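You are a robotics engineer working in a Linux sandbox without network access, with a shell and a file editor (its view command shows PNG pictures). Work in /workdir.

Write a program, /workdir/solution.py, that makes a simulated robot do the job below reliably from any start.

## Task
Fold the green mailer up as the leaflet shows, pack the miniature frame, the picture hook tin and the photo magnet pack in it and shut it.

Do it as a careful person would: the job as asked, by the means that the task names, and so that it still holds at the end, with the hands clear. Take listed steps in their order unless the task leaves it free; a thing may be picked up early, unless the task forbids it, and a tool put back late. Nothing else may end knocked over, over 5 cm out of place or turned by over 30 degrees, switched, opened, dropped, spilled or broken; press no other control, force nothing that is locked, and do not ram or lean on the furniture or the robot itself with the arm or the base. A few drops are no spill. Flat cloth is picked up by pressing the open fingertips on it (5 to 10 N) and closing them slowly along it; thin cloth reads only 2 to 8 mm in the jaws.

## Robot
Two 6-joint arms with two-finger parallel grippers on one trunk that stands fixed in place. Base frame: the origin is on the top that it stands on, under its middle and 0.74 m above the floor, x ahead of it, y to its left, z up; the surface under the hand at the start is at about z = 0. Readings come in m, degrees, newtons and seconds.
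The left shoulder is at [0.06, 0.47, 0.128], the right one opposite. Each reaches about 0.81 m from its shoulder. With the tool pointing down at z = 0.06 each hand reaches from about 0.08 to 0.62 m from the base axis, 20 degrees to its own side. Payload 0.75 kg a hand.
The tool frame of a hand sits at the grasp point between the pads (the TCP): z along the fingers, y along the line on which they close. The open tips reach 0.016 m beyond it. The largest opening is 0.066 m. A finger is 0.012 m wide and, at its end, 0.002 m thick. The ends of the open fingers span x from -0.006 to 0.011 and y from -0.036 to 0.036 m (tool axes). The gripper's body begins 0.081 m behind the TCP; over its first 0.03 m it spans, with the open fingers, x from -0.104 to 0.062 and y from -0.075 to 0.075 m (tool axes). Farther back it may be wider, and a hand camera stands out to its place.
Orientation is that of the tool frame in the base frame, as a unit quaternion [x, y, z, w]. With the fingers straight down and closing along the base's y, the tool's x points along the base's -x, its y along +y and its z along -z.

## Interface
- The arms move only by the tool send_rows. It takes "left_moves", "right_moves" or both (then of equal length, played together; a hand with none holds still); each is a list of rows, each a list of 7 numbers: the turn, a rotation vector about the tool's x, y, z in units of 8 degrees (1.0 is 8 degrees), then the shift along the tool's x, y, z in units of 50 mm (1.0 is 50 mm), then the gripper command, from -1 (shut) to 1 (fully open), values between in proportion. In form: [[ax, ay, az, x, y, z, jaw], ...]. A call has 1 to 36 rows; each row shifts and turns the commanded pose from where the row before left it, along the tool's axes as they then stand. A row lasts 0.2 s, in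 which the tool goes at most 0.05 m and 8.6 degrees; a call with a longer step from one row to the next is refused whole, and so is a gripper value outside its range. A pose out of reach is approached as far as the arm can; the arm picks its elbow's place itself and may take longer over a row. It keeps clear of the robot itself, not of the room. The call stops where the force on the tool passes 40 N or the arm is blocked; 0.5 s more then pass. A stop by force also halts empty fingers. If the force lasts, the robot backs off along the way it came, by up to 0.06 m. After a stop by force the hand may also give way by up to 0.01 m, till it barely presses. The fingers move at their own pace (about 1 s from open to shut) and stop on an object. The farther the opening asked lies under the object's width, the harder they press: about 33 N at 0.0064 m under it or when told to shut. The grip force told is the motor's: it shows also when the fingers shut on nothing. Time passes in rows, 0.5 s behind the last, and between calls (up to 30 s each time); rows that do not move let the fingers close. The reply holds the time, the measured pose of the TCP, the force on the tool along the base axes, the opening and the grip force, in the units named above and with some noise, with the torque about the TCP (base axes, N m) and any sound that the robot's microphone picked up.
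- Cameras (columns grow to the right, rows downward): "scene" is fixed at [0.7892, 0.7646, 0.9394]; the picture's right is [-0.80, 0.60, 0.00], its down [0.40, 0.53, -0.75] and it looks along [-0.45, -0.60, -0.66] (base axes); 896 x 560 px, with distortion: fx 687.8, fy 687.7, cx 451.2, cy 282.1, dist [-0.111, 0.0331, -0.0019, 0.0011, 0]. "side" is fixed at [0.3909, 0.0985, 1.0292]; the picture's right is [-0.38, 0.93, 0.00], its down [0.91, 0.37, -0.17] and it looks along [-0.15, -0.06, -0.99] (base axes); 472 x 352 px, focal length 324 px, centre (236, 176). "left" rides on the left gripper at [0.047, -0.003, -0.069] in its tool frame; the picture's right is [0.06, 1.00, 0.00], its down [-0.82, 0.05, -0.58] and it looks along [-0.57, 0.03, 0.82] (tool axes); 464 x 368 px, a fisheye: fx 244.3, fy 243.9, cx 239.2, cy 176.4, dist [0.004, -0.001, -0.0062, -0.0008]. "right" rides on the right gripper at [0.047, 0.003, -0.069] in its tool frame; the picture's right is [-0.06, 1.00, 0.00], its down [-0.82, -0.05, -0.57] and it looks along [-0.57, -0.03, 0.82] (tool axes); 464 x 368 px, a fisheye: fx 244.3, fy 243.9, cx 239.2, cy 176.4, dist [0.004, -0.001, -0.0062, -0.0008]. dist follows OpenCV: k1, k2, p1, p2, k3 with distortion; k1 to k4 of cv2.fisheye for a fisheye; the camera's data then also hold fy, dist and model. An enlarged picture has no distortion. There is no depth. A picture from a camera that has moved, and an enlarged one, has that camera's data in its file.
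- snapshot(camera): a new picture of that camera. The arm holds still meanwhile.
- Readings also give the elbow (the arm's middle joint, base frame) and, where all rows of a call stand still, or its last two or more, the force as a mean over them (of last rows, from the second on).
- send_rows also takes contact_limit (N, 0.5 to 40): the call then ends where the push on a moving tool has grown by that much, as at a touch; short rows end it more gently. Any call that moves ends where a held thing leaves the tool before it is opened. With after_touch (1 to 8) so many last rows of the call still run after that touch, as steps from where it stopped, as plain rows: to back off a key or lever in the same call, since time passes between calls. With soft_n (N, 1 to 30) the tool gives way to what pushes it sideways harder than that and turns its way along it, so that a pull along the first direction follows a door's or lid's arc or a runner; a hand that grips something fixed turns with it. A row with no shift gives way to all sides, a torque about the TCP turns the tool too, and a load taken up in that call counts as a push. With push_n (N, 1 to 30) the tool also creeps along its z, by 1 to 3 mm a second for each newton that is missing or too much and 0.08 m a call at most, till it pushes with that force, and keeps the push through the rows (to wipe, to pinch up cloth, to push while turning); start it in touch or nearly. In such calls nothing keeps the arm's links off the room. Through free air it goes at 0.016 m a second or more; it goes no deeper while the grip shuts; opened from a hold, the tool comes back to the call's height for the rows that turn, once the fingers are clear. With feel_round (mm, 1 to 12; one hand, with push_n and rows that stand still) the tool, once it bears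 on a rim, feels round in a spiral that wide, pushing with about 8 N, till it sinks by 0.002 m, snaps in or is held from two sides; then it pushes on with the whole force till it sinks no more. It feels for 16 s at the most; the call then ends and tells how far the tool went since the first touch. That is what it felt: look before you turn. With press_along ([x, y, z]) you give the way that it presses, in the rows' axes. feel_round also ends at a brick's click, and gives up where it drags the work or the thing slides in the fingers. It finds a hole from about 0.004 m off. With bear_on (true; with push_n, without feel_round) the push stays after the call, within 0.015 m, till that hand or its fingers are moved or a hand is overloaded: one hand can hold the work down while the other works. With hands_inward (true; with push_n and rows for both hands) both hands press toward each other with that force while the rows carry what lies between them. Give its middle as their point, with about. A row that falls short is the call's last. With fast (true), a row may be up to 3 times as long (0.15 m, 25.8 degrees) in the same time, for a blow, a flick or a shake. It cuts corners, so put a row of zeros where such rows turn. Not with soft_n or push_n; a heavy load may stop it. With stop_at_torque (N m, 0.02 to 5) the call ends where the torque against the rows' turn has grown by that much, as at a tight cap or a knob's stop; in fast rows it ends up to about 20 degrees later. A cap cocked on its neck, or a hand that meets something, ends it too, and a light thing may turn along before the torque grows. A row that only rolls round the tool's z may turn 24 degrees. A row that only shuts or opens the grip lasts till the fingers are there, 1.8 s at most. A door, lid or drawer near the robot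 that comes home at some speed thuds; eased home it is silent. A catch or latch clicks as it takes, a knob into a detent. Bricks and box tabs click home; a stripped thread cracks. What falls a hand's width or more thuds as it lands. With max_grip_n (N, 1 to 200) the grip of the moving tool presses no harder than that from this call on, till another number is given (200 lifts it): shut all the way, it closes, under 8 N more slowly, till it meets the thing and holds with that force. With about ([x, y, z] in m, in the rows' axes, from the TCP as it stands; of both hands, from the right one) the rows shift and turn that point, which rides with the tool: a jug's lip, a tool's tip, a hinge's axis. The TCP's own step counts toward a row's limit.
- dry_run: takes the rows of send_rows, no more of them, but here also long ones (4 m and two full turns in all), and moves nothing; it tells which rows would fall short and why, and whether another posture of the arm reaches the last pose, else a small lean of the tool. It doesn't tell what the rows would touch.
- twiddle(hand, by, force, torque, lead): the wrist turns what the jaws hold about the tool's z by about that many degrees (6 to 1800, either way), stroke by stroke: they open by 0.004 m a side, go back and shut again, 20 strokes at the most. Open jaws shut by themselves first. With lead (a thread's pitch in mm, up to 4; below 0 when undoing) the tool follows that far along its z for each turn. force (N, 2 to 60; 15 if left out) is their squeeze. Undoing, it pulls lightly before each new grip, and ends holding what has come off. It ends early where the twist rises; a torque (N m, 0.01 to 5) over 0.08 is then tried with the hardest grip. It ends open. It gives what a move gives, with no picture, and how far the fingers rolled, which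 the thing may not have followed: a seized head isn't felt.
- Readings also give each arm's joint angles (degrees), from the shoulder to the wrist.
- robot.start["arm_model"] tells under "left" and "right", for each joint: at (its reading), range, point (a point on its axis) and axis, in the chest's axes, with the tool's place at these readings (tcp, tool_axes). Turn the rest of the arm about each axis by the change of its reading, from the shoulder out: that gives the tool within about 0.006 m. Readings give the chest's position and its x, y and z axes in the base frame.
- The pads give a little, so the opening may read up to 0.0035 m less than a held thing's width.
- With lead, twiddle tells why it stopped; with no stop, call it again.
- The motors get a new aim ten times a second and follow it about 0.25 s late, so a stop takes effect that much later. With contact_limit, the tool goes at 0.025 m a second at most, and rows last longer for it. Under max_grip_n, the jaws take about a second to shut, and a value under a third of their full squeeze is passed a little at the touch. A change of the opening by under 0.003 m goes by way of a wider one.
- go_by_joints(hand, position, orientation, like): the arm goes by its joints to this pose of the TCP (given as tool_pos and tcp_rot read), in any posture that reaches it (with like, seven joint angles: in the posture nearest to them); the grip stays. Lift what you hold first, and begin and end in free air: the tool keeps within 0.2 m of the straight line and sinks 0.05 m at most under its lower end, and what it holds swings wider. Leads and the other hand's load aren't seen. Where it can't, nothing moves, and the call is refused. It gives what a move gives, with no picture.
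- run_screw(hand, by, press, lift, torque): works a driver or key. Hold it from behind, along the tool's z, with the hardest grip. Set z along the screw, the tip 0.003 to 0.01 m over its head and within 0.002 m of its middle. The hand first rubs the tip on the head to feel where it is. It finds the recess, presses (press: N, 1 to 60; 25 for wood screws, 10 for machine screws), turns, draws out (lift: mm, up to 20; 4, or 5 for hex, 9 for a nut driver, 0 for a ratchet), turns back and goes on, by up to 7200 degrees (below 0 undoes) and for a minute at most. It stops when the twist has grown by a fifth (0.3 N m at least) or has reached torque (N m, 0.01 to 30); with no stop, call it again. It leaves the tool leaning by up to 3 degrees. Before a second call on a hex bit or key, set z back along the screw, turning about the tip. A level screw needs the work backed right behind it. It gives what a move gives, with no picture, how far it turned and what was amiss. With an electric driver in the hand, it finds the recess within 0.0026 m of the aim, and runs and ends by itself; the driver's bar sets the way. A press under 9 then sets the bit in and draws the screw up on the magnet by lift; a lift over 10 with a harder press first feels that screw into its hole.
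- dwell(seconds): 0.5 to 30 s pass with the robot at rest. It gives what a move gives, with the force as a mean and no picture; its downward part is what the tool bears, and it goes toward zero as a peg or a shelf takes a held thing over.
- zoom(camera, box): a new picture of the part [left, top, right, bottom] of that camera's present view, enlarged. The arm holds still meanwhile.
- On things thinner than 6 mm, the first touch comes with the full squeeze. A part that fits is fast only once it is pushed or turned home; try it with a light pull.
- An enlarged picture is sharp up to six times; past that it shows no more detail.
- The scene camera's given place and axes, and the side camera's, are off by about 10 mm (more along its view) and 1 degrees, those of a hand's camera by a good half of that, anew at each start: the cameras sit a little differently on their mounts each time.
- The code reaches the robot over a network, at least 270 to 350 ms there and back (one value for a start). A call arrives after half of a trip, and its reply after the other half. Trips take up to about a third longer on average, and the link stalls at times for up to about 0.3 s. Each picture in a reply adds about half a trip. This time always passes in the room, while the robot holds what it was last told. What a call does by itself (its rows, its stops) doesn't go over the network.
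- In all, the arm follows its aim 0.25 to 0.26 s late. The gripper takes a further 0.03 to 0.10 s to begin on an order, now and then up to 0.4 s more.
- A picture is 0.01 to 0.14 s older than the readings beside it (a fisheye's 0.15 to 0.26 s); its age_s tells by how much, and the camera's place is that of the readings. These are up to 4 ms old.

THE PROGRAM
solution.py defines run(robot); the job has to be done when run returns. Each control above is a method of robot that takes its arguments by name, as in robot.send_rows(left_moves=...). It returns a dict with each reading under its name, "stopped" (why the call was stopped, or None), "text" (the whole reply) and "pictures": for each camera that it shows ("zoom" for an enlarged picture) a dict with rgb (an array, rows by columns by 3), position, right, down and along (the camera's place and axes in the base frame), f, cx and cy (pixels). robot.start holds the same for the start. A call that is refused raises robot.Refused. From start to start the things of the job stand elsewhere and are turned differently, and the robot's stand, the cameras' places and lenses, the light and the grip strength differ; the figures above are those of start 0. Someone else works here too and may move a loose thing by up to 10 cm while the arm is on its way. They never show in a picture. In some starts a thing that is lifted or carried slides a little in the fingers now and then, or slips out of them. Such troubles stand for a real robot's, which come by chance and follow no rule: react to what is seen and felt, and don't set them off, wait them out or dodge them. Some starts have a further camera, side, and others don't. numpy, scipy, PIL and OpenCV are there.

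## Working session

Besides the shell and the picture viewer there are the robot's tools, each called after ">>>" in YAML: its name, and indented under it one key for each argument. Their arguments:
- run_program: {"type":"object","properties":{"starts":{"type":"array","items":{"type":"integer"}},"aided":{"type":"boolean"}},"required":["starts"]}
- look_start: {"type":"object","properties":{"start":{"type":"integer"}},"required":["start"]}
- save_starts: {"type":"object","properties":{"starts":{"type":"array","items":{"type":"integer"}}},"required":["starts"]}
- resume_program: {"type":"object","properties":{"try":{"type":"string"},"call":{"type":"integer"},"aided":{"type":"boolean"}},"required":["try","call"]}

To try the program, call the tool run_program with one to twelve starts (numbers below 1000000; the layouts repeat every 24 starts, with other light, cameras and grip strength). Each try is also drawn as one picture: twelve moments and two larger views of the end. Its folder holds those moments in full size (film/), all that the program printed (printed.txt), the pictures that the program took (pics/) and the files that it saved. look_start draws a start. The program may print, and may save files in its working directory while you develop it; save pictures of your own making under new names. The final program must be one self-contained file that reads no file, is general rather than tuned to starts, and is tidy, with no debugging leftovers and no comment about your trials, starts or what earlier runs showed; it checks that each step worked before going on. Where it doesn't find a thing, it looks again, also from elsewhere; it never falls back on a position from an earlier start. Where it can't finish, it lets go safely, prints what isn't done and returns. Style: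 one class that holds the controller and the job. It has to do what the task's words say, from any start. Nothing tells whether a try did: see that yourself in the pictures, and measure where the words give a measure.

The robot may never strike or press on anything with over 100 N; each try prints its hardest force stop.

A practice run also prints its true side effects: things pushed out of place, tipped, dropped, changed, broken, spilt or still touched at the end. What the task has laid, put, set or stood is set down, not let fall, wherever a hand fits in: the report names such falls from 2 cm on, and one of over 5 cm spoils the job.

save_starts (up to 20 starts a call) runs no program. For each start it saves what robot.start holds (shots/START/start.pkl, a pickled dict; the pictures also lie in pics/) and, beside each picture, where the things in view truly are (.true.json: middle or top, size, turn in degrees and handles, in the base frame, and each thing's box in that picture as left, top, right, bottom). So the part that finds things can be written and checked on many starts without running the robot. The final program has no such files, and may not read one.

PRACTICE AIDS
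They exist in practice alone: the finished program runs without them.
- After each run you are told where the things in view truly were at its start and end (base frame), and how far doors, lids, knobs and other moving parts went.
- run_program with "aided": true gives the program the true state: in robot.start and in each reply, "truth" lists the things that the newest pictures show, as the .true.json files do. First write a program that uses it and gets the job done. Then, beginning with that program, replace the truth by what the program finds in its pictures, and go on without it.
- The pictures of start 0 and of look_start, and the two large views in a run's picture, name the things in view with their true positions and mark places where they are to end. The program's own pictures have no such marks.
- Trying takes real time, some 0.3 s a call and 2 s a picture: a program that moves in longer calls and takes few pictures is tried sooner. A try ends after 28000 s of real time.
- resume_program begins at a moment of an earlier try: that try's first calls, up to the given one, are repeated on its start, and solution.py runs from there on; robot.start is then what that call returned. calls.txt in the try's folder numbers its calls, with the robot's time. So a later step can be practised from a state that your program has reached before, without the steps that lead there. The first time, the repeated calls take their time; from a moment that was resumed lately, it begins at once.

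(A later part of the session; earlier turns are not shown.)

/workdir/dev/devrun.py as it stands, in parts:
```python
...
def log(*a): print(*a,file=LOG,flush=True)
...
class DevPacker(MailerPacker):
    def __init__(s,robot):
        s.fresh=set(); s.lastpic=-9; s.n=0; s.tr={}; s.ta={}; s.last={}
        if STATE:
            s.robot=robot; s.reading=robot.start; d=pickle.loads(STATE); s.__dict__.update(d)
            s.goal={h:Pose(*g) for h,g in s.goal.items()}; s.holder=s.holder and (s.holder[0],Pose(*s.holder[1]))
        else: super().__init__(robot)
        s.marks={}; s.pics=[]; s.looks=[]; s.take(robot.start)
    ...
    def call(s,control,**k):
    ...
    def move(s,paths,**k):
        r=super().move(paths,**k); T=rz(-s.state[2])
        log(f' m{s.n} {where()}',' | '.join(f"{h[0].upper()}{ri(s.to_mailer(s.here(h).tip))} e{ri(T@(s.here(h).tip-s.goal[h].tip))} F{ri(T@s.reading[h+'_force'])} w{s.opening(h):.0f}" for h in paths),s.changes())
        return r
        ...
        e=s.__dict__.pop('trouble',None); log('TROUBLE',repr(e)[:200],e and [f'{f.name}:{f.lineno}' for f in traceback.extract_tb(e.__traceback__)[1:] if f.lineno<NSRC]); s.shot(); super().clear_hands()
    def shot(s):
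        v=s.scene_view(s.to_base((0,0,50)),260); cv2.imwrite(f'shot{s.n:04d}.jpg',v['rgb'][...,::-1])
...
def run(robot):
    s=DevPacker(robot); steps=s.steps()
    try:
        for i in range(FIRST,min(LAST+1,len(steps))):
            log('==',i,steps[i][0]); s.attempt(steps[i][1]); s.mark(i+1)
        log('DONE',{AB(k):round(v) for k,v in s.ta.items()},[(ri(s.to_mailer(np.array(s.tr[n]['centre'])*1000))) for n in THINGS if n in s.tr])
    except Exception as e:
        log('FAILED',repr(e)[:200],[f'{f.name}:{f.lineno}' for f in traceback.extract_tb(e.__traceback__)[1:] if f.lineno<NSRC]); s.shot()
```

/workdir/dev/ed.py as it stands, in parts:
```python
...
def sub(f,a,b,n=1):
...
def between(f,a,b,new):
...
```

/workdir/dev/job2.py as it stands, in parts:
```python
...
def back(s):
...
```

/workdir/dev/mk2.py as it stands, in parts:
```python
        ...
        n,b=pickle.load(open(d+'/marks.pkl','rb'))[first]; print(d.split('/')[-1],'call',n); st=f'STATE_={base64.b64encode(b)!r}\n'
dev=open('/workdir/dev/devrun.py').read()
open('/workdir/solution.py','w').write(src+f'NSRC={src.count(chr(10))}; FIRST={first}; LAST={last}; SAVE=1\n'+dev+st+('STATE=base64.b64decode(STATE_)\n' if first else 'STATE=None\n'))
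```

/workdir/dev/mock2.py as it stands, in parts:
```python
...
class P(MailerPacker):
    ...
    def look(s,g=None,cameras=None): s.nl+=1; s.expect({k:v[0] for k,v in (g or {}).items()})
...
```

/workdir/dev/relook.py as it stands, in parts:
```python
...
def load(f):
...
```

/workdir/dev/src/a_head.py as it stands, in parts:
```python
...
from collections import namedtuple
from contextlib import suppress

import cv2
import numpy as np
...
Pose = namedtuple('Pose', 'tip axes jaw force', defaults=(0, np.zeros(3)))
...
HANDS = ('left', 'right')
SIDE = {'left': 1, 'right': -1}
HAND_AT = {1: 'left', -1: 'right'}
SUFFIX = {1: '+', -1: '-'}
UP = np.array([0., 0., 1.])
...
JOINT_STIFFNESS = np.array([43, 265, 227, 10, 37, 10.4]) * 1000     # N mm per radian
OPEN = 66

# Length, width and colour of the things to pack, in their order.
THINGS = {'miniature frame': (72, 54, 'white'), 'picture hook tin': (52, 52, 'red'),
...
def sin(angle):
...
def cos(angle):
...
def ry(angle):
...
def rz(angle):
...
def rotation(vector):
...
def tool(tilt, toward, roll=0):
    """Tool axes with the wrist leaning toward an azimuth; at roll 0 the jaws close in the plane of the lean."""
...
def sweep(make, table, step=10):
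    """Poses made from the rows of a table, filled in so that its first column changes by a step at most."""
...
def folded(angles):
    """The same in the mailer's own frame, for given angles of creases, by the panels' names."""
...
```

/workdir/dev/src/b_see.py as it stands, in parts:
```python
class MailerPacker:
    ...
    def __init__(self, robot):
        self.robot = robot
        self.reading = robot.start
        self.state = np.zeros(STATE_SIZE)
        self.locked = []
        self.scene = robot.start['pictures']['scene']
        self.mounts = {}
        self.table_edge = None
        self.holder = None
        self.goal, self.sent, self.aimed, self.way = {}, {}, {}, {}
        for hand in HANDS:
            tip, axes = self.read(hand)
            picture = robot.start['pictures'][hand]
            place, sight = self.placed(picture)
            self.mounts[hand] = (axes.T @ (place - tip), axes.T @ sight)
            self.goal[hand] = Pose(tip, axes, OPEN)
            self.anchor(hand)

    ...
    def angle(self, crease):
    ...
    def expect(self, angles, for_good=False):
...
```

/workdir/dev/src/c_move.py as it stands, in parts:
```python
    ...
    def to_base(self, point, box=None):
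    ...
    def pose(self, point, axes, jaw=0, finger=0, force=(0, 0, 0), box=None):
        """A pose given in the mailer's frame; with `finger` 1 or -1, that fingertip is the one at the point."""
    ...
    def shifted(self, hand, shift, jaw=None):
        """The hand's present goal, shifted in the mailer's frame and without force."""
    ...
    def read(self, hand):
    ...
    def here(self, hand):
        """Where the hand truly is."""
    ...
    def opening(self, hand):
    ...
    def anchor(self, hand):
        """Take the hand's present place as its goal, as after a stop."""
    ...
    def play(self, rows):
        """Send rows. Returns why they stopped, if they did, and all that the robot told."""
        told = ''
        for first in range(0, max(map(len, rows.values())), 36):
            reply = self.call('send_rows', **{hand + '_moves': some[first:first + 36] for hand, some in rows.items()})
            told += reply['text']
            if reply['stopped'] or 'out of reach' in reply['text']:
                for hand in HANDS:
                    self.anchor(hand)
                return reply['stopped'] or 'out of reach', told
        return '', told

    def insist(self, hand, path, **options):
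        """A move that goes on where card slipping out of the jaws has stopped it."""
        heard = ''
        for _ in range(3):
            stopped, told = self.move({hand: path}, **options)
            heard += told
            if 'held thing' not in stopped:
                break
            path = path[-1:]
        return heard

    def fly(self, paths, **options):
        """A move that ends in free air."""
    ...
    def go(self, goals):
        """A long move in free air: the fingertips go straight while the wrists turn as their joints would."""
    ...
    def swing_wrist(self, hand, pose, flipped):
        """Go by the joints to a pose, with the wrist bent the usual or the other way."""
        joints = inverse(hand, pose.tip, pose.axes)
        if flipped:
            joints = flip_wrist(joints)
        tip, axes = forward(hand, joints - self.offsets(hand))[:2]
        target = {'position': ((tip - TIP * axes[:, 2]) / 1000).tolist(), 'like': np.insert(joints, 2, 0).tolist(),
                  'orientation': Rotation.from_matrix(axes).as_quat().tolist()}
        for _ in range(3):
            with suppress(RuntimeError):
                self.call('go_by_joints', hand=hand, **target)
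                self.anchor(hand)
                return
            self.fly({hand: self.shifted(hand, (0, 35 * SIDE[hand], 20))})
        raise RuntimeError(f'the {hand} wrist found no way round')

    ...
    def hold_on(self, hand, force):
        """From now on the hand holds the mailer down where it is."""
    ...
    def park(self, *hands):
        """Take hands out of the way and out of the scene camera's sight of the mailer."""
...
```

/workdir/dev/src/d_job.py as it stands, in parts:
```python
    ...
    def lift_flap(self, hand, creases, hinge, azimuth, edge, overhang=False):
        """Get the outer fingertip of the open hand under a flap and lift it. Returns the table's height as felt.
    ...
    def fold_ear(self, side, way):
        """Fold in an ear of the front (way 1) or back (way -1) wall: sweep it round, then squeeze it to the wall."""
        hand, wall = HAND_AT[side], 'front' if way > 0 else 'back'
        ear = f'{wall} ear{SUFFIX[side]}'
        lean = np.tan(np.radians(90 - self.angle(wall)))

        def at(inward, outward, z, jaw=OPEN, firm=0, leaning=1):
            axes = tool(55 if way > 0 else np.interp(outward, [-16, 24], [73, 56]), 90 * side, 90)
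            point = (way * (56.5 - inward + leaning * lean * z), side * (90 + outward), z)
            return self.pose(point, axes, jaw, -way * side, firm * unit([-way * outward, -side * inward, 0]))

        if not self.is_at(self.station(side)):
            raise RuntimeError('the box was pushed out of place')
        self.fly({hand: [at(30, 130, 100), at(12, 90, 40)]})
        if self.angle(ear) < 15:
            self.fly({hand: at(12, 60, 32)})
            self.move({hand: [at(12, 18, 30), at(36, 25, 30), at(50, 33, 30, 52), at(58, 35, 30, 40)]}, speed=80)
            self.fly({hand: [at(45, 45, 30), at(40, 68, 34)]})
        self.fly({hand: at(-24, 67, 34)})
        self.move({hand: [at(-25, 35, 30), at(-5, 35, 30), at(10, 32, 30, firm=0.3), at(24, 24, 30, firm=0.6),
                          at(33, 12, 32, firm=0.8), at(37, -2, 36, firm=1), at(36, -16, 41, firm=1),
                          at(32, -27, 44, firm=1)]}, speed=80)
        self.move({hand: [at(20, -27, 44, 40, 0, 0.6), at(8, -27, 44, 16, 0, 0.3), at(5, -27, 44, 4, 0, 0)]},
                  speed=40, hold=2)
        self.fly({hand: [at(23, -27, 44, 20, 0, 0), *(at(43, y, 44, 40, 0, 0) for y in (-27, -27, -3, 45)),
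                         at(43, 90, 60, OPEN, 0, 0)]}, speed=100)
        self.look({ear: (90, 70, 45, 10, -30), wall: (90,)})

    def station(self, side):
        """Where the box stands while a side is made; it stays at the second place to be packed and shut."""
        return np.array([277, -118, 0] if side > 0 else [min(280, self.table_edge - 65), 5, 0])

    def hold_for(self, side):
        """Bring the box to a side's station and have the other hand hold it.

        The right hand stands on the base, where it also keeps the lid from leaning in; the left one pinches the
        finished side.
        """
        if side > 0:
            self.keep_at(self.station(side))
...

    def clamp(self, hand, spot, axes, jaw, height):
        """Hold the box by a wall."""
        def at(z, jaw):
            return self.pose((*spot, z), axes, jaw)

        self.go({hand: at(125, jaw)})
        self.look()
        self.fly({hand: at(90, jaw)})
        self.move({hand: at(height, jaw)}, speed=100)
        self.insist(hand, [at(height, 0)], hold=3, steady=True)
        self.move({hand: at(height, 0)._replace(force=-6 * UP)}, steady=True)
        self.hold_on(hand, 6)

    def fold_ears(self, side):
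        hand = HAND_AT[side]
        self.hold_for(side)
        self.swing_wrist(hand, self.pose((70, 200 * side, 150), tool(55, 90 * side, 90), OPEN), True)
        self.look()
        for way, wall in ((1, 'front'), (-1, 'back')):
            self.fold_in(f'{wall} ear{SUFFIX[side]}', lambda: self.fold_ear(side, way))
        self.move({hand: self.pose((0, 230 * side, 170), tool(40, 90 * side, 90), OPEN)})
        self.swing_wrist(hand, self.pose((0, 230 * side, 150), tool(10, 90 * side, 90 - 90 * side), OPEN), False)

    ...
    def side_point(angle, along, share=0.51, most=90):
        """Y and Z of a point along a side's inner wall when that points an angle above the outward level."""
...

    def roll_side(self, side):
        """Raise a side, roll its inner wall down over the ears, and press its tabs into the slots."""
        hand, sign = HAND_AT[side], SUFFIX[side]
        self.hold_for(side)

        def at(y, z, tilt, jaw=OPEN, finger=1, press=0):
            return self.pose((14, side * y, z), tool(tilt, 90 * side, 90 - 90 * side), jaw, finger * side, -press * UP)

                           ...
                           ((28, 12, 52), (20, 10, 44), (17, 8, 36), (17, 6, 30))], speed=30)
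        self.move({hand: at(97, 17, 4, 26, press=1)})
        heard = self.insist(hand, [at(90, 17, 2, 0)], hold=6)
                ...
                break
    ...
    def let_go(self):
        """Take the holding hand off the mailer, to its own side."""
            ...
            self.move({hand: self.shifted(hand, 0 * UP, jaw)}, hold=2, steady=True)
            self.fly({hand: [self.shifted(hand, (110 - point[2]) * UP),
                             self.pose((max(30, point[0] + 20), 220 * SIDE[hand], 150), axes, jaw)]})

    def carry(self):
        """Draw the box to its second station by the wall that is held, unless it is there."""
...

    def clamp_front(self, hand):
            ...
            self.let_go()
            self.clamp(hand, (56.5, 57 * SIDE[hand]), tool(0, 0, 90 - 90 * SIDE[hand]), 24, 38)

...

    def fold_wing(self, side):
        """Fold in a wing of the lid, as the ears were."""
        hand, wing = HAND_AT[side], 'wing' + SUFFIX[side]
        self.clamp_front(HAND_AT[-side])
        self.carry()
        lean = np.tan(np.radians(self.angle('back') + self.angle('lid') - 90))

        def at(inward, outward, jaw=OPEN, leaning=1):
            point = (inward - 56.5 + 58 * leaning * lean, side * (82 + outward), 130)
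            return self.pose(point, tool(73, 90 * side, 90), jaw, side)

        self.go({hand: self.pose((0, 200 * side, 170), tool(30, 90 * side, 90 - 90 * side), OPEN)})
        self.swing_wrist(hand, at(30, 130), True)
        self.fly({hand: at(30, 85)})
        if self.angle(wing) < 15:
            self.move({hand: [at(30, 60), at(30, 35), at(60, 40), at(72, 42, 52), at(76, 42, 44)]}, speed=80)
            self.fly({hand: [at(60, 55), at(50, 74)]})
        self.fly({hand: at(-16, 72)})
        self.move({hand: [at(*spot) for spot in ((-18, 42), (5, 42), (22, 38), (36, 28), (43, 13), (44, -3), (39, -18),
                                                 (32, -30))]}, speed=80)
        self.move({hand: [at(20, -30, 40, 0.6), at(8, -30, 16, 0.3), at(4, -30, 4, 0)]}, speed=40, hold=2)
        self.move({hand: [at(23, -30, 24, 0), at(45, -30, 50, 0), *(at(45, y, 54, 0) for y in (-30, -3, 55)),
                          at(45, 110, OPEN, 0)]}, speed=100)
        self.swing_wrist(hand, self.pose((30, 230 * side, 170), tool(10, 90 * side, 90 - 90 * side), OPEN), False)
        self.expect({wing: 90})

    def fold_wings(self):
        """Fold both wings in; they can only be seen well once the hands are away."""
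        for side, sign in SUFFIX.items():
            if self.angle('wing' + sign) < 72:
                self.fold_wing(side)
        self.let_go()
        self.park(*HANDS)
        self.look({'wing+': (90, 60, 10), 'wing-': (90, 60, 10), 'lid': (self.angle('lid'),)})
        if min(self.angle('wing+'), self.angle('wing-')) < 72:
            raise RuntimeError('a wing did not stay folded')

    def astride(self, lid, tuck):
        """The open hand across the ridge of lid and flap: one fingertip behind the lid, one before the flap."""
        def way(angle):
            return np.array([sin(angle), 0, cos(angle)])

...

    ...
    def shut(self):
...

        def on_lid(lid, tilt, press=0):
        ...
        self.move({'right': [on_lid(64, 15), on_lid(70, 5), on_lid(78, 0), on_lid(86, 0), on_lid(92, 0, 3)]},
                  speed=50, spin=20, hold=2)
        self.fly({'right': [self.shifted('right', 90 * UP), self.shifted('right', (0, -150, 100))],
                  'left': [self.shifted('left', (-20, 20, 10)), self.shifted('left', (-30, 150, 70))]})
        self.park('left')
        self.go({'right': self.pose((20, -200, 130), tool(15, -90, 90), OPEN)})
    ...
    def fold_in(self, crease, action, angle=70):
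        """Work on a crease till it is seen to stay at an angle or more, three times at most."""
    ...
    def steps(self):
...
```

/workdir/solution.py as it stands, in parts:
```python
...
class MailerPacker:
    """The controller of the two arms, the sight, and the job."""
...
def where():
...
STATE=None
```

```bash
cd /workdir; cat dev/mock2.py | head -70
```

```text
"offline run on ideal arms over layouts: reach, limits, collisions"
import os,sys,pickle,json,glob,traceback; os.chdir('/tmp')
exec(compile(''.join(open(f).read() for f in sorted(glob.glob('/workdir/dev/src/*.py'))),'sol','exec'))
from scipy.spatial import cKDTree
_c=open('/workdir/dev/chk.py').read(); _n={'np':np}; exec(_c[_c.index('def grid'):_c.index('def pdist')],_n)
_h=_n['hand'](0); _r=np.random.RandomState(0); C0=np.vstack(list(_h.values())); _k=_r.rand(len(C0))<0.15; FG=(np.sign(C0[:,1])*(np.arange(len(C0))<len(_h['fing'])))[_k]; C0=C0[_k]
def ri(v): return str(np.round(v).astype(int).tolist()).replace(' ','')
def segd(P,a,b): u=np.clip((P-a)@(b-a)/((b-a)@(b-a)),0,1); return np.linalg.norm(P-a-u[:,None]*(b-a),axis=1).min()
SEEN={}
class Mock:
    Refused=KeyError
    def cloud(m,h): p,R=m.P[h]; return (C0+np.outer(FG,[0,m.jaw[h]/2,0])+[0,0,15])@R.T+p
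    def __init__(m,st):
        m.st=st; m.jaw={'left':66,'right':66}; m.start=pickle.load(open(f'/workdir/shots/{st}/start.pkl','rb')); m.T={t['name']:t for f in glob.glob(f'/workdir/shots/{st}/pics/*.true.json') for t in json.load(open(f))['things']}
        m.q={h:np.delete(m.start[h+'_joint angles'],2) for h in HANDS}; m.P={h:(np.array(m.start[h+'_tool_pos'])*1000,Rotation.from_quat(m.start[h+'_tcp_rot']).as_matrix()) for h in HANDS}; m.n=0; m.t=0
    def reply(m):
        r={'time':m.t,'stopped':None,'text':'click','pictures':{'scene':0}}; m.n+=1; m.t+=1
        for h in HANDS: r.update({h+'_tool_pos':m.P[h][0]/1000,h+'_tcp_rot':Rotation.from_matrix(m.P[h][1]).as_quat(),h+'_joint angles':np.insert(m.q[h],2,0),h+'_force':np.zeros(3),h+'_gripper_width':0.052})
        return r
    def send_rows(m,left_moves=None,right_moves=None):
        Ws={h:{} for h in HANDS}
        for i in range(len(left_moves or right_moves)):
            m.t+=.2
            for h,rows in(('left',left_moves),('right',right_moves)):
                if not rows: continue
                r=rows[i]; W=Ws[h]; m.jaw[h]=(r[6]+1)*33
                p,R=m.P[h]; p=p+R@np.array(r[3:6])*50; R=R@rotation(np.array(r[:3])*8); m.P[h]=(p,R); q=inverse(h,p+TIP*R[:,2],R,m.q[h])
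                low=lambda k,v,lim: W.__setitem__(k,min(W.get(k,999),round(v))) if v<lim else 0
                rr=np.hypot(*(p-200*R[:,2]-[60,470*SIDE[h],0])[:2])
                low('rmin',rr,175); low('rmax-',-rr,-565); low('q5',abs(q[4]),14)
                low(f'limit{np.argmin(np.minimum(q-JOINT_LOW,JOINT_HIGH-q))+1}',min((q-JOINT_LOW).min(),(JOINT_HIGH-q).min()),5); m.q[h]=q
                C=m.cloud(h); J=forward(h,q)[2]; low('self',segd(C[C0[:,0]<-60],J[2],J[3]),65)
                low('mast',(np.hypot(C[:,0],C[:,1])-np.where(C[:,2]<80,45,22)).min(),20); low('table',C[C0[:,2]<-70,2].min()+max(0,-(p+R[:,2]*TIP)[2]),8)
                o=HANDS[h=='left']
                if np.linalg.norm(p-m.P[o][0])<330: low('hands',cKDTree(C).query(m.cloud(o))[0].min(),12)
        if os.environ.get("Q"): print(m.n,{h[0]:ri(m.q[h]) for h in HANDS})
        for h,W in Ws.items():
            for k,v in W.items(): SEEN.setdefault((' '.join(f'{f.name}:{f.lineno}' for f in traceback.extract_stack() if f.filename=='sol' and f.name not in('move','fly','go','play','call','insist','<lambda>')),h[0],k),[]).append(f'{m.st}:{v}')
        return m.reply()
    def go_by_joints(m,hand,position,orientation,like):
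        R=Rotation.from_quat(orientation).as_matrix(); m.P[hand]=(np.array(position)*1000,R); m.q[hand]=inverse(hand,m.P[hand][0]+TIP*R[:,2],R,np.delete(like,2)); return m.reply()
    def dwell(m,seconds): return m.reply()
    def snapshot(m,camera): return m.reply()
class P(MailerPacker):
    nl=0
    def look(s,g=None,cameras=None): s.nl+=1; s.expect({k:v[0] for k,v in (g or {}).items()})
    def view_of(s,n,p): return {'name':n}
    def hand_view(s,h): return {'name':h}
    def scene_view(s,*a): return {'name':'scene'}
    def search(s,*a): t=s.robot.T['green mailer']; return np.array([t['centre'][0]*1000,t['centre'][1]*1000,wrap(t['yaw']-90)])
    def add_view(s,V,x,v): V.append(v); return x.copy()
    def calibrate(s,V,x,*a): return Fit(x,0,0,0)
    def find_table_edge(s,V): return [340,420,460][s.robot.st%3]
    def find_thing(s,v,n,*a):
        t=s.robot.T.get(n) or s.robot.T['picture hook tin']; return np.array([t['centre'][0]*1000,t['centre'][1]*1000,t['yaw']])
for st in [int(a) for a in sys.argv[1:]] or [i for i in range(24) if i!=21]:
    M=Mock(st); s=P(M)
    try:
        for n,f in s.steps(): f()
        s.clear_hands()
        if len(sys.argv)>1: print(st,'ok',M.n,'calls',s.nl,'looks',round(M.t),'s')
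    except Exception as e: print(st,'FAIL',repr(e)[:150],[f'{f.name}:{f.lineno}' for f in traceback.extract_tb(e.__traceback__)[1:]])
for k,v in SEEN.items(): print(*k,len(v),' '.join(sorted(v,key=lambda x:int(x.split(':')[1]))[:5]))
```

```bash
cd /workdir && cat > /tmp/e1.py <<'E'
exec(open('/workdir/dev/ed.py').read())
sub(A,"OPEN = 66\n","OPEN = 66\nTWO_LAYERS = 3.4    # shut jaws read less than this on one layer of card, and more on two\n")
between(D,"        self.move({hand: [at(20, -27, 44, 40, 0, 0.6)","    def station(",'''        self.move({hand: [at(20, -27, 44, 40, 0, 0.6), at(8, -27, 44, 16, 0, 0.3),
                          at(1.5 - 1.5 * way, -27, 44, 0, 0, 0)]}, speed=40, hold=2)
        squeezed = self.opening(hand) > TWO_LAYERS
        self.fly({hand: [at(23, -27, 44, 20, 0, 0), *(at(43, y, 44, 40, 0, 0) for y in (-27, -27, -3, 45)),
                         at(43, 90, 60, OPEN, 0, 0)]}, speed=100)
        self.check_fold(ear, squeezed, wall)

    def check_fold(self, flap, squeezed, parent):
        """A flap that the jaws have felt against its parent stands square to it; any other has to be looked for."""
        guesses = {parent: (self.angle(parent),)}
        if squeezed:
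            self.expect({flap: 90})
        else:
            guesses[flap] = (10, 45, 90, -30)
        self.look(guesses)

''')
between(D,"    def clamp(self","    def fold_ears(",'''    def clamp(self, hand, spot, axes, jaw, height, ahead=0):
        """Hold the box by a wall; coming down `ahead` of it keeps the hand from brushing the flap of the lid."""
        def at(z, jaw, ahead=0):
            return self.pose((spot[0] + ahead, spot[1], z), axes, jaw)

        self.go({hand: at(115, jaw, ahead)})
        self.look()
        self.fly({hand: at(84, jaw, ahead)})
        self.fly({hand: at(84, jaw)})
        self.move({hand: at(height, jaw)}, speed=100)
        self.insist(hand, [at(height, 0)], hold=3, steady=True)
        self.move({hand: at(height, 0)._replace(force=-6 * UP)}, steady=True)
        self.hold_on(hand, 6)

''')
sub(D,"self.clamp(hand, (56.5, 57 * SIDE[hand]), tool(0, 0, 90 - 90 * SIDE[hand]), 24, 38)","self.clamp(hand, (56.5, 50 * SIDE[hand]), tool(0, 0, 90 - 90 * SIDE[hand]), 24, 38, 34)")
between(D,"            self.fly({hand: [self.shifted(hand, (110 - point[2]) * UP),","    def carry(",'''            self.fly({hand: self.shifted(hand, (88 - point[2]) * UP)})
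            clear = self.shifted(hand, (34, 0, 0) if point[0] > 45 else (0, 0, 20))
            self.fly({hand: [clear, clear, self.pose((max(30, point[0] + 34), 220 * SIDE[hand], 150), axes, jaw)]})

''')
between(D,"    def roll_side(self","        self.move({hand: at(97, 17, 4, 26",'''    def side_pose(self, side, y, z, tilt, jaw=OPEN, finger=1, press=0):
        """The hand astride a side, with its outer (finger 1) or inner (finger -1) fingertip at a Y and Z."""
        return self.pose((14, side * y, z), tool(tilt, 90 * side, 90 - 90 * side), jaw, finger * side, -press * UP)

    def crease_side(self, side):
        """Get a finger under a flat side and bend it well up, so that it stays raised."""
        hand, sign, at = HAND_AT[side], SUFFIX[side], partial(self.side_pose, side)
        if side > 0 or self.angle('outer-') > 10:
            self.lift_flap(hand, [name + sign for name in ('outer', 'top', 'inner')], (8, 93.2 * side), 90 * side,
                           lambda slope, less: self.side_point(slope, 71.3 - less) - [93.2, 0])
        else:
            self.look()
            self.fly({hand: [at(252, 110, 20), at(252, 30, 30), at(252, 9, 30)]})
            holder = other, held = self.holder
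            tipping, pivot = rotation(10 * side * rz(self.state[2])[:, 0]), self.to_base((0, -95 * side, 0))
            tipped = Pose(pivot + tipping @ (held.tip - pivot), tipping @ held.axes, 0, -2 * UP)
            self.move({other: tipped}, spin=12, steady=True)
            self.move({hand: at(232, 9, 30)}, speed=60)
            self.move({hand: [at(*self.side_point(angle, 64), 30) for angle in (14, 26)], other: [tipped, held]},
                      speed=80, spin=12, steady=True)
            self.holder = holder
            self.move({hand: [at(*self.side_point(45, 60), 27), at(*self.side_point(70, 56), 27)]}, speed=100)
        self.move({hand: [at(*self.side_point(angle, 50), 27) for angle in range(85, 135, 15)]}, speed=100)
        self.fly({hand: [at(*self.side_point(100, 50), 27), at(*self.side_point(70, 50), 27), at(200, 130, 27),
                         at(225, 140, 27, finger=-1)]})
        self.look({'outer' + sign: (35, 20, 0), 'top' + sign: (12,), 'inner' + sign: (12,)})

    def roll_side(self, side):
        """Raise a side, roll its inner wall down over the ears, and press its tabs into the slots."""
        hand, sign, at = HAND_AT[side], SUFFIX[side], partial(self.side_pose, side)

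        def over(angle, along, tilt):
            return at(*self.side_point(angle, along, 0.7, 84) + [3 * sin(angle), -3 * cos(angle)], tilt, finger=-1)

        self.hold_for(side)
        if self.angle('top' + sign) < 35:
            self.fold_in('outer' + sign, lambda: self.crease_side(side), 20)
            self.move({hand: [at(220, 80, 30, finger=-1)] + [over(angle, 56, 30) for angle in range(45, 140, 15)]},
                      speed=100)
            self.move({hand: [over(150, 56, 28), over(165, 55, 25), over(180, 54, 22)]}, speed=50)
        else:
            self.go({hand: at(200, 130, 40)})
            self.look()
            self.fly({hand: at(170, 50, 52)})
            self.move({hand: [at(135, 52, 46), at(104, 54, 32), over(180, 54, 22)]}, speed=50)
        self.expect({'outer' + sign: 47, 'top' + sign: 52, 'inner' + sign: 30})
        self.move({hand: [over(195, 54, 19), over(210, 54, 16)]}, speed=40)
        self.insist(hand, [at(97, z, tilt, jaw, press=2) for z, tilt, jaw in
                           ((28, 12, 52), (20, 10, 44), (17, 8, 36), (17, 6, 30))], speed=30)
        if self.here(hand).tip[2] > 40:
            raise RuntimeError('the inner wall of a side did not go down')
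''')
sub(A,"from contextlib import suppress\n","from contextlib import suppress\nfrom functools import partial\n")
between(D,"    def fold_wing(self","    def astride(",'''    def fold_wing(self, side):
        """Fold in a wing of the lid, as the ears were.

        Its lower edge would catch on the side, so it is first turned over that in a pinch, with the lid leaning back.
        """
        hand, wing, sideways = HAND_AT[side], 'wing' + SUFFIX[side], tool(73, 90 * side, 90)
        self.clamp_front(HAND_AT[-side])
        self.carry()
        lid = np.clip(self.angle('back') + self.angle('lid') - 90, -3, 3)

        def at(inward, outward, jaw=OPEN):
            return self.pose((inward - 56.5, side * (82 + outward), 130), sideways, jaw, side)

        def pinch(angle, lean, jaw=0, radius=45):
            axes, origin = folded({'back': 90, 'lid': lean, wing: angle})[wing]
            return self.pose(axes @ [-185, side * (82 + radius), 1.5] + origin, axes @ ry(-90) @ sideways, jaw)

        self.go({hand: self.pose((0, 200 * side, 170), tool(30, 90 * side, 90 - 90 * side), OPEN)})
        self.swing_wrist(hand, at(30, 130), True)
        if self.angle(wing) < 20:
            self.fly({hand: pinch(0, lid, 50, 85)})
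            self.move({hand: pinch(0, lid, 50)}, speed=100)
            self.insist(hand, [pinch(0, lid)], hold=3)
            self.move({hand: sweep(pinch, [(0, lid), (6, -14), (30, -16), (55, -8)])}, speed=60)
            self.move({hand: [pinch(25, 0), pinch(25, 0, 40)]}, hold=1)
            self.fly({hand: pinch(20, 0, 40, 95)})
        self.fly({hand: [at(20, 85), at(-16, 72)]})
        self.move({hand: [at(*spot) for spot in ((-18, 42), (5, 42), (22, 38), (36, 28), (43, 13), (44, -3), (39, -18),
                                                 (32, -30))]}, speed=80)
        self.move({hand: [at(20, -30, 40), at(8, -30, 16), at(2, -30, 0)]}, speed=40, hold=2)
        squeezed = self.opening(hand) > TWO_LAYERS
        self.move({hand: [at(23, -30, 24), at(45, -30, 50), *(at(45, y, 54) for y in (-30, -3, 55)), at(45, 110)]},
                  speed=100)
        self.swing_wrist(hand, self.pose((30, 230 * side, 170), tool(10, 90 * side, 90 - 90 * side), OPEN), False)
        self.check_fold(wing, squeezed, 'lid')

    def fold_wings(self):
        for side, sign in SUFFIX.items():
            self.fold_in('wing' + sign, lambda: self.fold_wing(side))
        self.let_go()
        self.park(*HANDS)

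''')
between(D,"        self.holder = None\n        for hand in HANDS:\n            self.anchor(hand)\n            self.goal[hand] = self.goal","            with suppress(RuntimeError):\n                self.move({hand: self.goal[hand]}, hold=2",'''        self.holder = None
        for hand in HANDS:
            self.goal[hand] = self.here(hand)._replace(jaw=min(OPEN, self.opening(hand) + 14))
''')
between(C,"        for first in range(0, max(map(len, rows.values())), 36):","    def insist(",'''        for first in range(0, max(map(len, rows.values())), 36):
            try:
                reply = self.call('send_rows', **{hand + '_moves': rows[hand][first:first + 36] for hand in rows})
            except RuntimeError:
                for hand in rows:
                    self.anchor(hand)
                raise
            told += reply['text']
            if reply['stopped'] or 'out of reach' in reply['text']:
                for hand in HANDS:
                    self.anchor(hand)
                return reply['stopped'] or 'out of reach', told
        return '', told

''')
E
python3 /tmp/e1.py && sed -i 's/w{s.opening(h):.0f}/w{s.opening(h):.1f}/' dev/devrun.py && cat dev/ed.py && python3 dev/mock2.py 2>&1 | cut -c1-200; grep -n "not in the fingers" -B14 -A3 runs/071_start10/log.txt | cut -c1-170
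```

```text
A,B,C,D,E=[f'/workdir/dev/src/{x}.py' for x in('a_head','b_see','c_move','d_job','e_run')]
def sub(f,a,b,n=1):
    s=open(f).read(); assert s.count(a)==n,(f,a,s.count(a)); open(f,'w').write(s.replace(a,b))
def between(f,a,b,new):
    s=open(f).read(); assert s.count(a)==1,(a,s.count(a)); i=s.index(a); j=s.index(b,i+1) if b else len(s); open(f,'w').write(s[:i]+new+s[j:])
fold_in:1614 raise_back:1153 l q5 23 2:13 5:13 8:13 11:13 14:13
roll_side:1348 let_go:1358 r hands 23 0:11 1:11 2:11 3:11 4:11
fold_ears:1273 fold_in:1614 fold_ear:1206 r rmin 7 0:174 3:174 6:174 9:174 12:174
fold_ears:1273 fold_in:1614 fold_ear:1211 r rmin 7 0:172 3:172 6:172 9:172 12:172
fold_wings:1549 fold_in:1614 fold_wing:1531 l rmin 7 0:174 3:174 6:174 9:174 12:174
fold_wings:1549 fold_in:1614 fold_wing:1537 l rmin 23 0:152 3:152 6:152 9:152 12:152
fold_wings:1549 fold_in:1614 fold_wing:1538 l rmin 23 0:167 3:167 6:167 9:167 12:167
fold_wings:1549 fold_in:1614 fold_wing:1537 r rmin 23 0:159 3:159 6:159 9:159 12:159
fold_wings:1549 fold_in:1614 fold_wing:1538 r rmin 7 0:174 3:174 6:174 9:174 12:174
fold_in:1614 raise_back:1143 r rmin 8 2:168 5:168 8:168 11:168 14:168
pack:1435 locate:1419 go_round:1409 l rmin 1 11:173
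pack:1441 l rmin 2 11:171 20:175
pack:1442 l rmin 3 11:170 20:173 17:174
pack:1444 l rmin 3 11:170 20:173 17:174
pack:1446 l rmin 3 11:170 20:174 17:175
250-MARK 8 323 t 552 cpu 25 real 21:12
251-== 8 packing the miniature frame
252- m324 let_go:1324 R[11,-94,7] e[-3,-4,-4] F[-1,0,7] w26 box[279,7,1]
253- m325 let_go:1325 R[34,-221,149] e[0,-1,-1] F[7,6,1] w26 box[279,5,1]
254-L328 free_box:1350 slr 308/8/92 err [0.8 1.1 0.1] slack [0.7, 0.4] w+:5(-0) 
255- m329 park:891 R[-24,-453,222] e[-1,3,2] F[6,1,3] w66 
256-T330 scene miniature frame [196. 326. 112.] 0.75 ('err', array([3., 3.]), np.float64(2.0))
257- m331 go_round:1374 L[-78,322,110] e[0,1,0] F[5,-5,0] w66 
258-T332 left miniature frame [192. 324. 110.] 0.8 ('err', array([-1.,  1.]), np.float64(0.0))
259- m333 pack:1406 L[-81,321,39] e[0,2,-1] F[1,0,4] w66 
260- m334 pack:1407 L[-81,319,11] e[1,-1,1] F[0,0,4] w66 
261- m335 pack:1409 L[-81,319,10] e[1,0,0] F[0,0,5] w53 
262-  STOP pack:1411 stopped in row 3 (left hand): the held thing left the tool; the commanded pose is now the measured one
263- m336 pack:1411 L[-83,317,107] e[0,0,0] F[0,3,-1] w0 
264:TROUBLE RuntimeError('the miniature frame is not in the fingers') ['<lambda>:1617', 'pack:1412', 'stow:1431', 'check_hold:1429']
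265- m338 clear_hands:1585 L[-83,317,107] e[0,0,0] F[-1,2,0] w14 
266- m339 clear_hands:1585 R[-26,-453,221] e[0,0,0] F[0,-1,0] w66 
267- m340 clear_hands:1591 L[-78,301,184] e[0,-1,-1] F[-2,4,-3] w14 
```

```bash
cd /workdir && grep -c "def crease_side" dev/src/d_job.py && cat > /tmp/e2.py <<'E'
exec(open('/workdir/dev/ed.py').read())
sub(D,'''                  speed=50, spin=20, hold=2)
        self.fly({'right': [self.shifted('right', 90 * UP),''','''                  speed=50, spin=20, hold=2)
        self.probe(on_lid)  #DEV
        self.move({'right': on_lid(76, 0)}, speed=6)
        self.fly({'right': [self.shifted('right', 75 * UP),''')
sub(D,"self.shifted('right', (0, -150, 100))]","self.shifted('right', (0, -150, 85))]")
s=open('/workdir/dev/devrun.py').read()
s=s.replace("    def shot(s):","    def probe(s,on_lid): pass\n    def shot(s):")
s=s.replace("        if STATE:\n","        if STATE and robot.start['time']>1:\n")
s=s.replace("    s=DevPacker(robot); steps=s.steps()\n","    s=DevPacker(robot); steps=s.steps(); FIRST=FIRST_*(robot.start['time']>1); s.setup(FIRST)\n")
s=s.replace("    def probe(s,on_lid): pass\n","    def probe(s,on_lid): pass\n    def setup(s,first): pass\n")
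open('/workdir/dev/devrun.py','w').write(s)
m=open('/workdir/dev/mk2.py').read()
m=m.replace("FIRST={first}","FIRST_={first}").replace("+dev+st+","+dev+open('/workdir/dev/extra.py').read()+st+")
open('/workdir/dev/mk2.py','w').write(m)
E
python3 /tmp/e2.py; cat > dev/extra.py <<'E'
def probe(s,on_lid):
    if s.robot.start['time']<1: return
    def note(t): log('PROBE',t,round(s.reading['time']),'lid',s.ta.get('lid'),'tuck',s.ta.get('tuck'))
    def wait(t): s.call('dwell',seconds=t); note(f'waited {t}')
    note('pressed')
    for hold in (0,0,20,0):
        s.move({'right':on_lid(76,0)},speed=6); s.move({'right':on_lid(66,0)},speed=20); note('released'); wait(5); wait(15)
        s.move({'right':[on_lid(86,0),on_lid(92,0,3)]},speed=50,hold=2); note('pressed')
        if hold: wait(hold)
DevPacker.probe=probe
E
python3 dev/mk2.py 13 13 071_start16; ls runs | tail -3; head -3 runs/071_start16/calls.txt | cut -c1-200; sed -n 513,518p runs/071_start16/calls.txt | cut -c1-160
```

```text
1
071_start16 call 515
071_start2
071_start20
071_start4
1 1.6 s send_rows
2 1.9 s snapshot
3 2.8 s zoom
513 878.5 s zoom
514 879.0 s snapshot
515 879.5 s snapshot
516 880.6 s zoom
517 881.1 s snapshot
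518 881.7 s snapshot
```

```bash
cd /workdir && cat >> dev/extra.py <<'E'
def insist(s,hand,path,**k):
    if where().startswith('roll_side') or 'roll_side' in [x.function for x in inspect.stack(0)[1:2]]:
        kind=int(s.robot.start['right_tool_pos'][0]*1e4)%3
        if not getattr(s,'provoked',0) and (kind==0 and hand=='left' or kind==1 and hand=='right' and len(path)==1):
            s.provoked=1; raise RuntimeError('provoked')
    return MailerPacker.insist(s,hand,path,**k)
DevPacker.insist=insist
E
python3 - <<'E'
import pickle
for st in range(24): print(st,int(pickle.load(open(f'/workdir/shots/{st}/start.pkl','rb'))['right_tool_pos'][0]*1e4)%3,end=' | ')
E
python3 dev/mk2.py 13 13 071_start16; python3 -m py_compile solution.py
```

```text
0 0 | 1 0 | 2 1 | 3 0 | 4 2 | 5 2 | 6 1 | 7 2 | 8 2 | 9 1 | 10 1 | 11 2 | 12 1 | 13 0 | 14 1 | 15 0 | 16 2 | 17 1 | 18 2 | 19 1 | 20 2 | 21 0 | 22 2 | 23 2 | 071_start16 call 515
```

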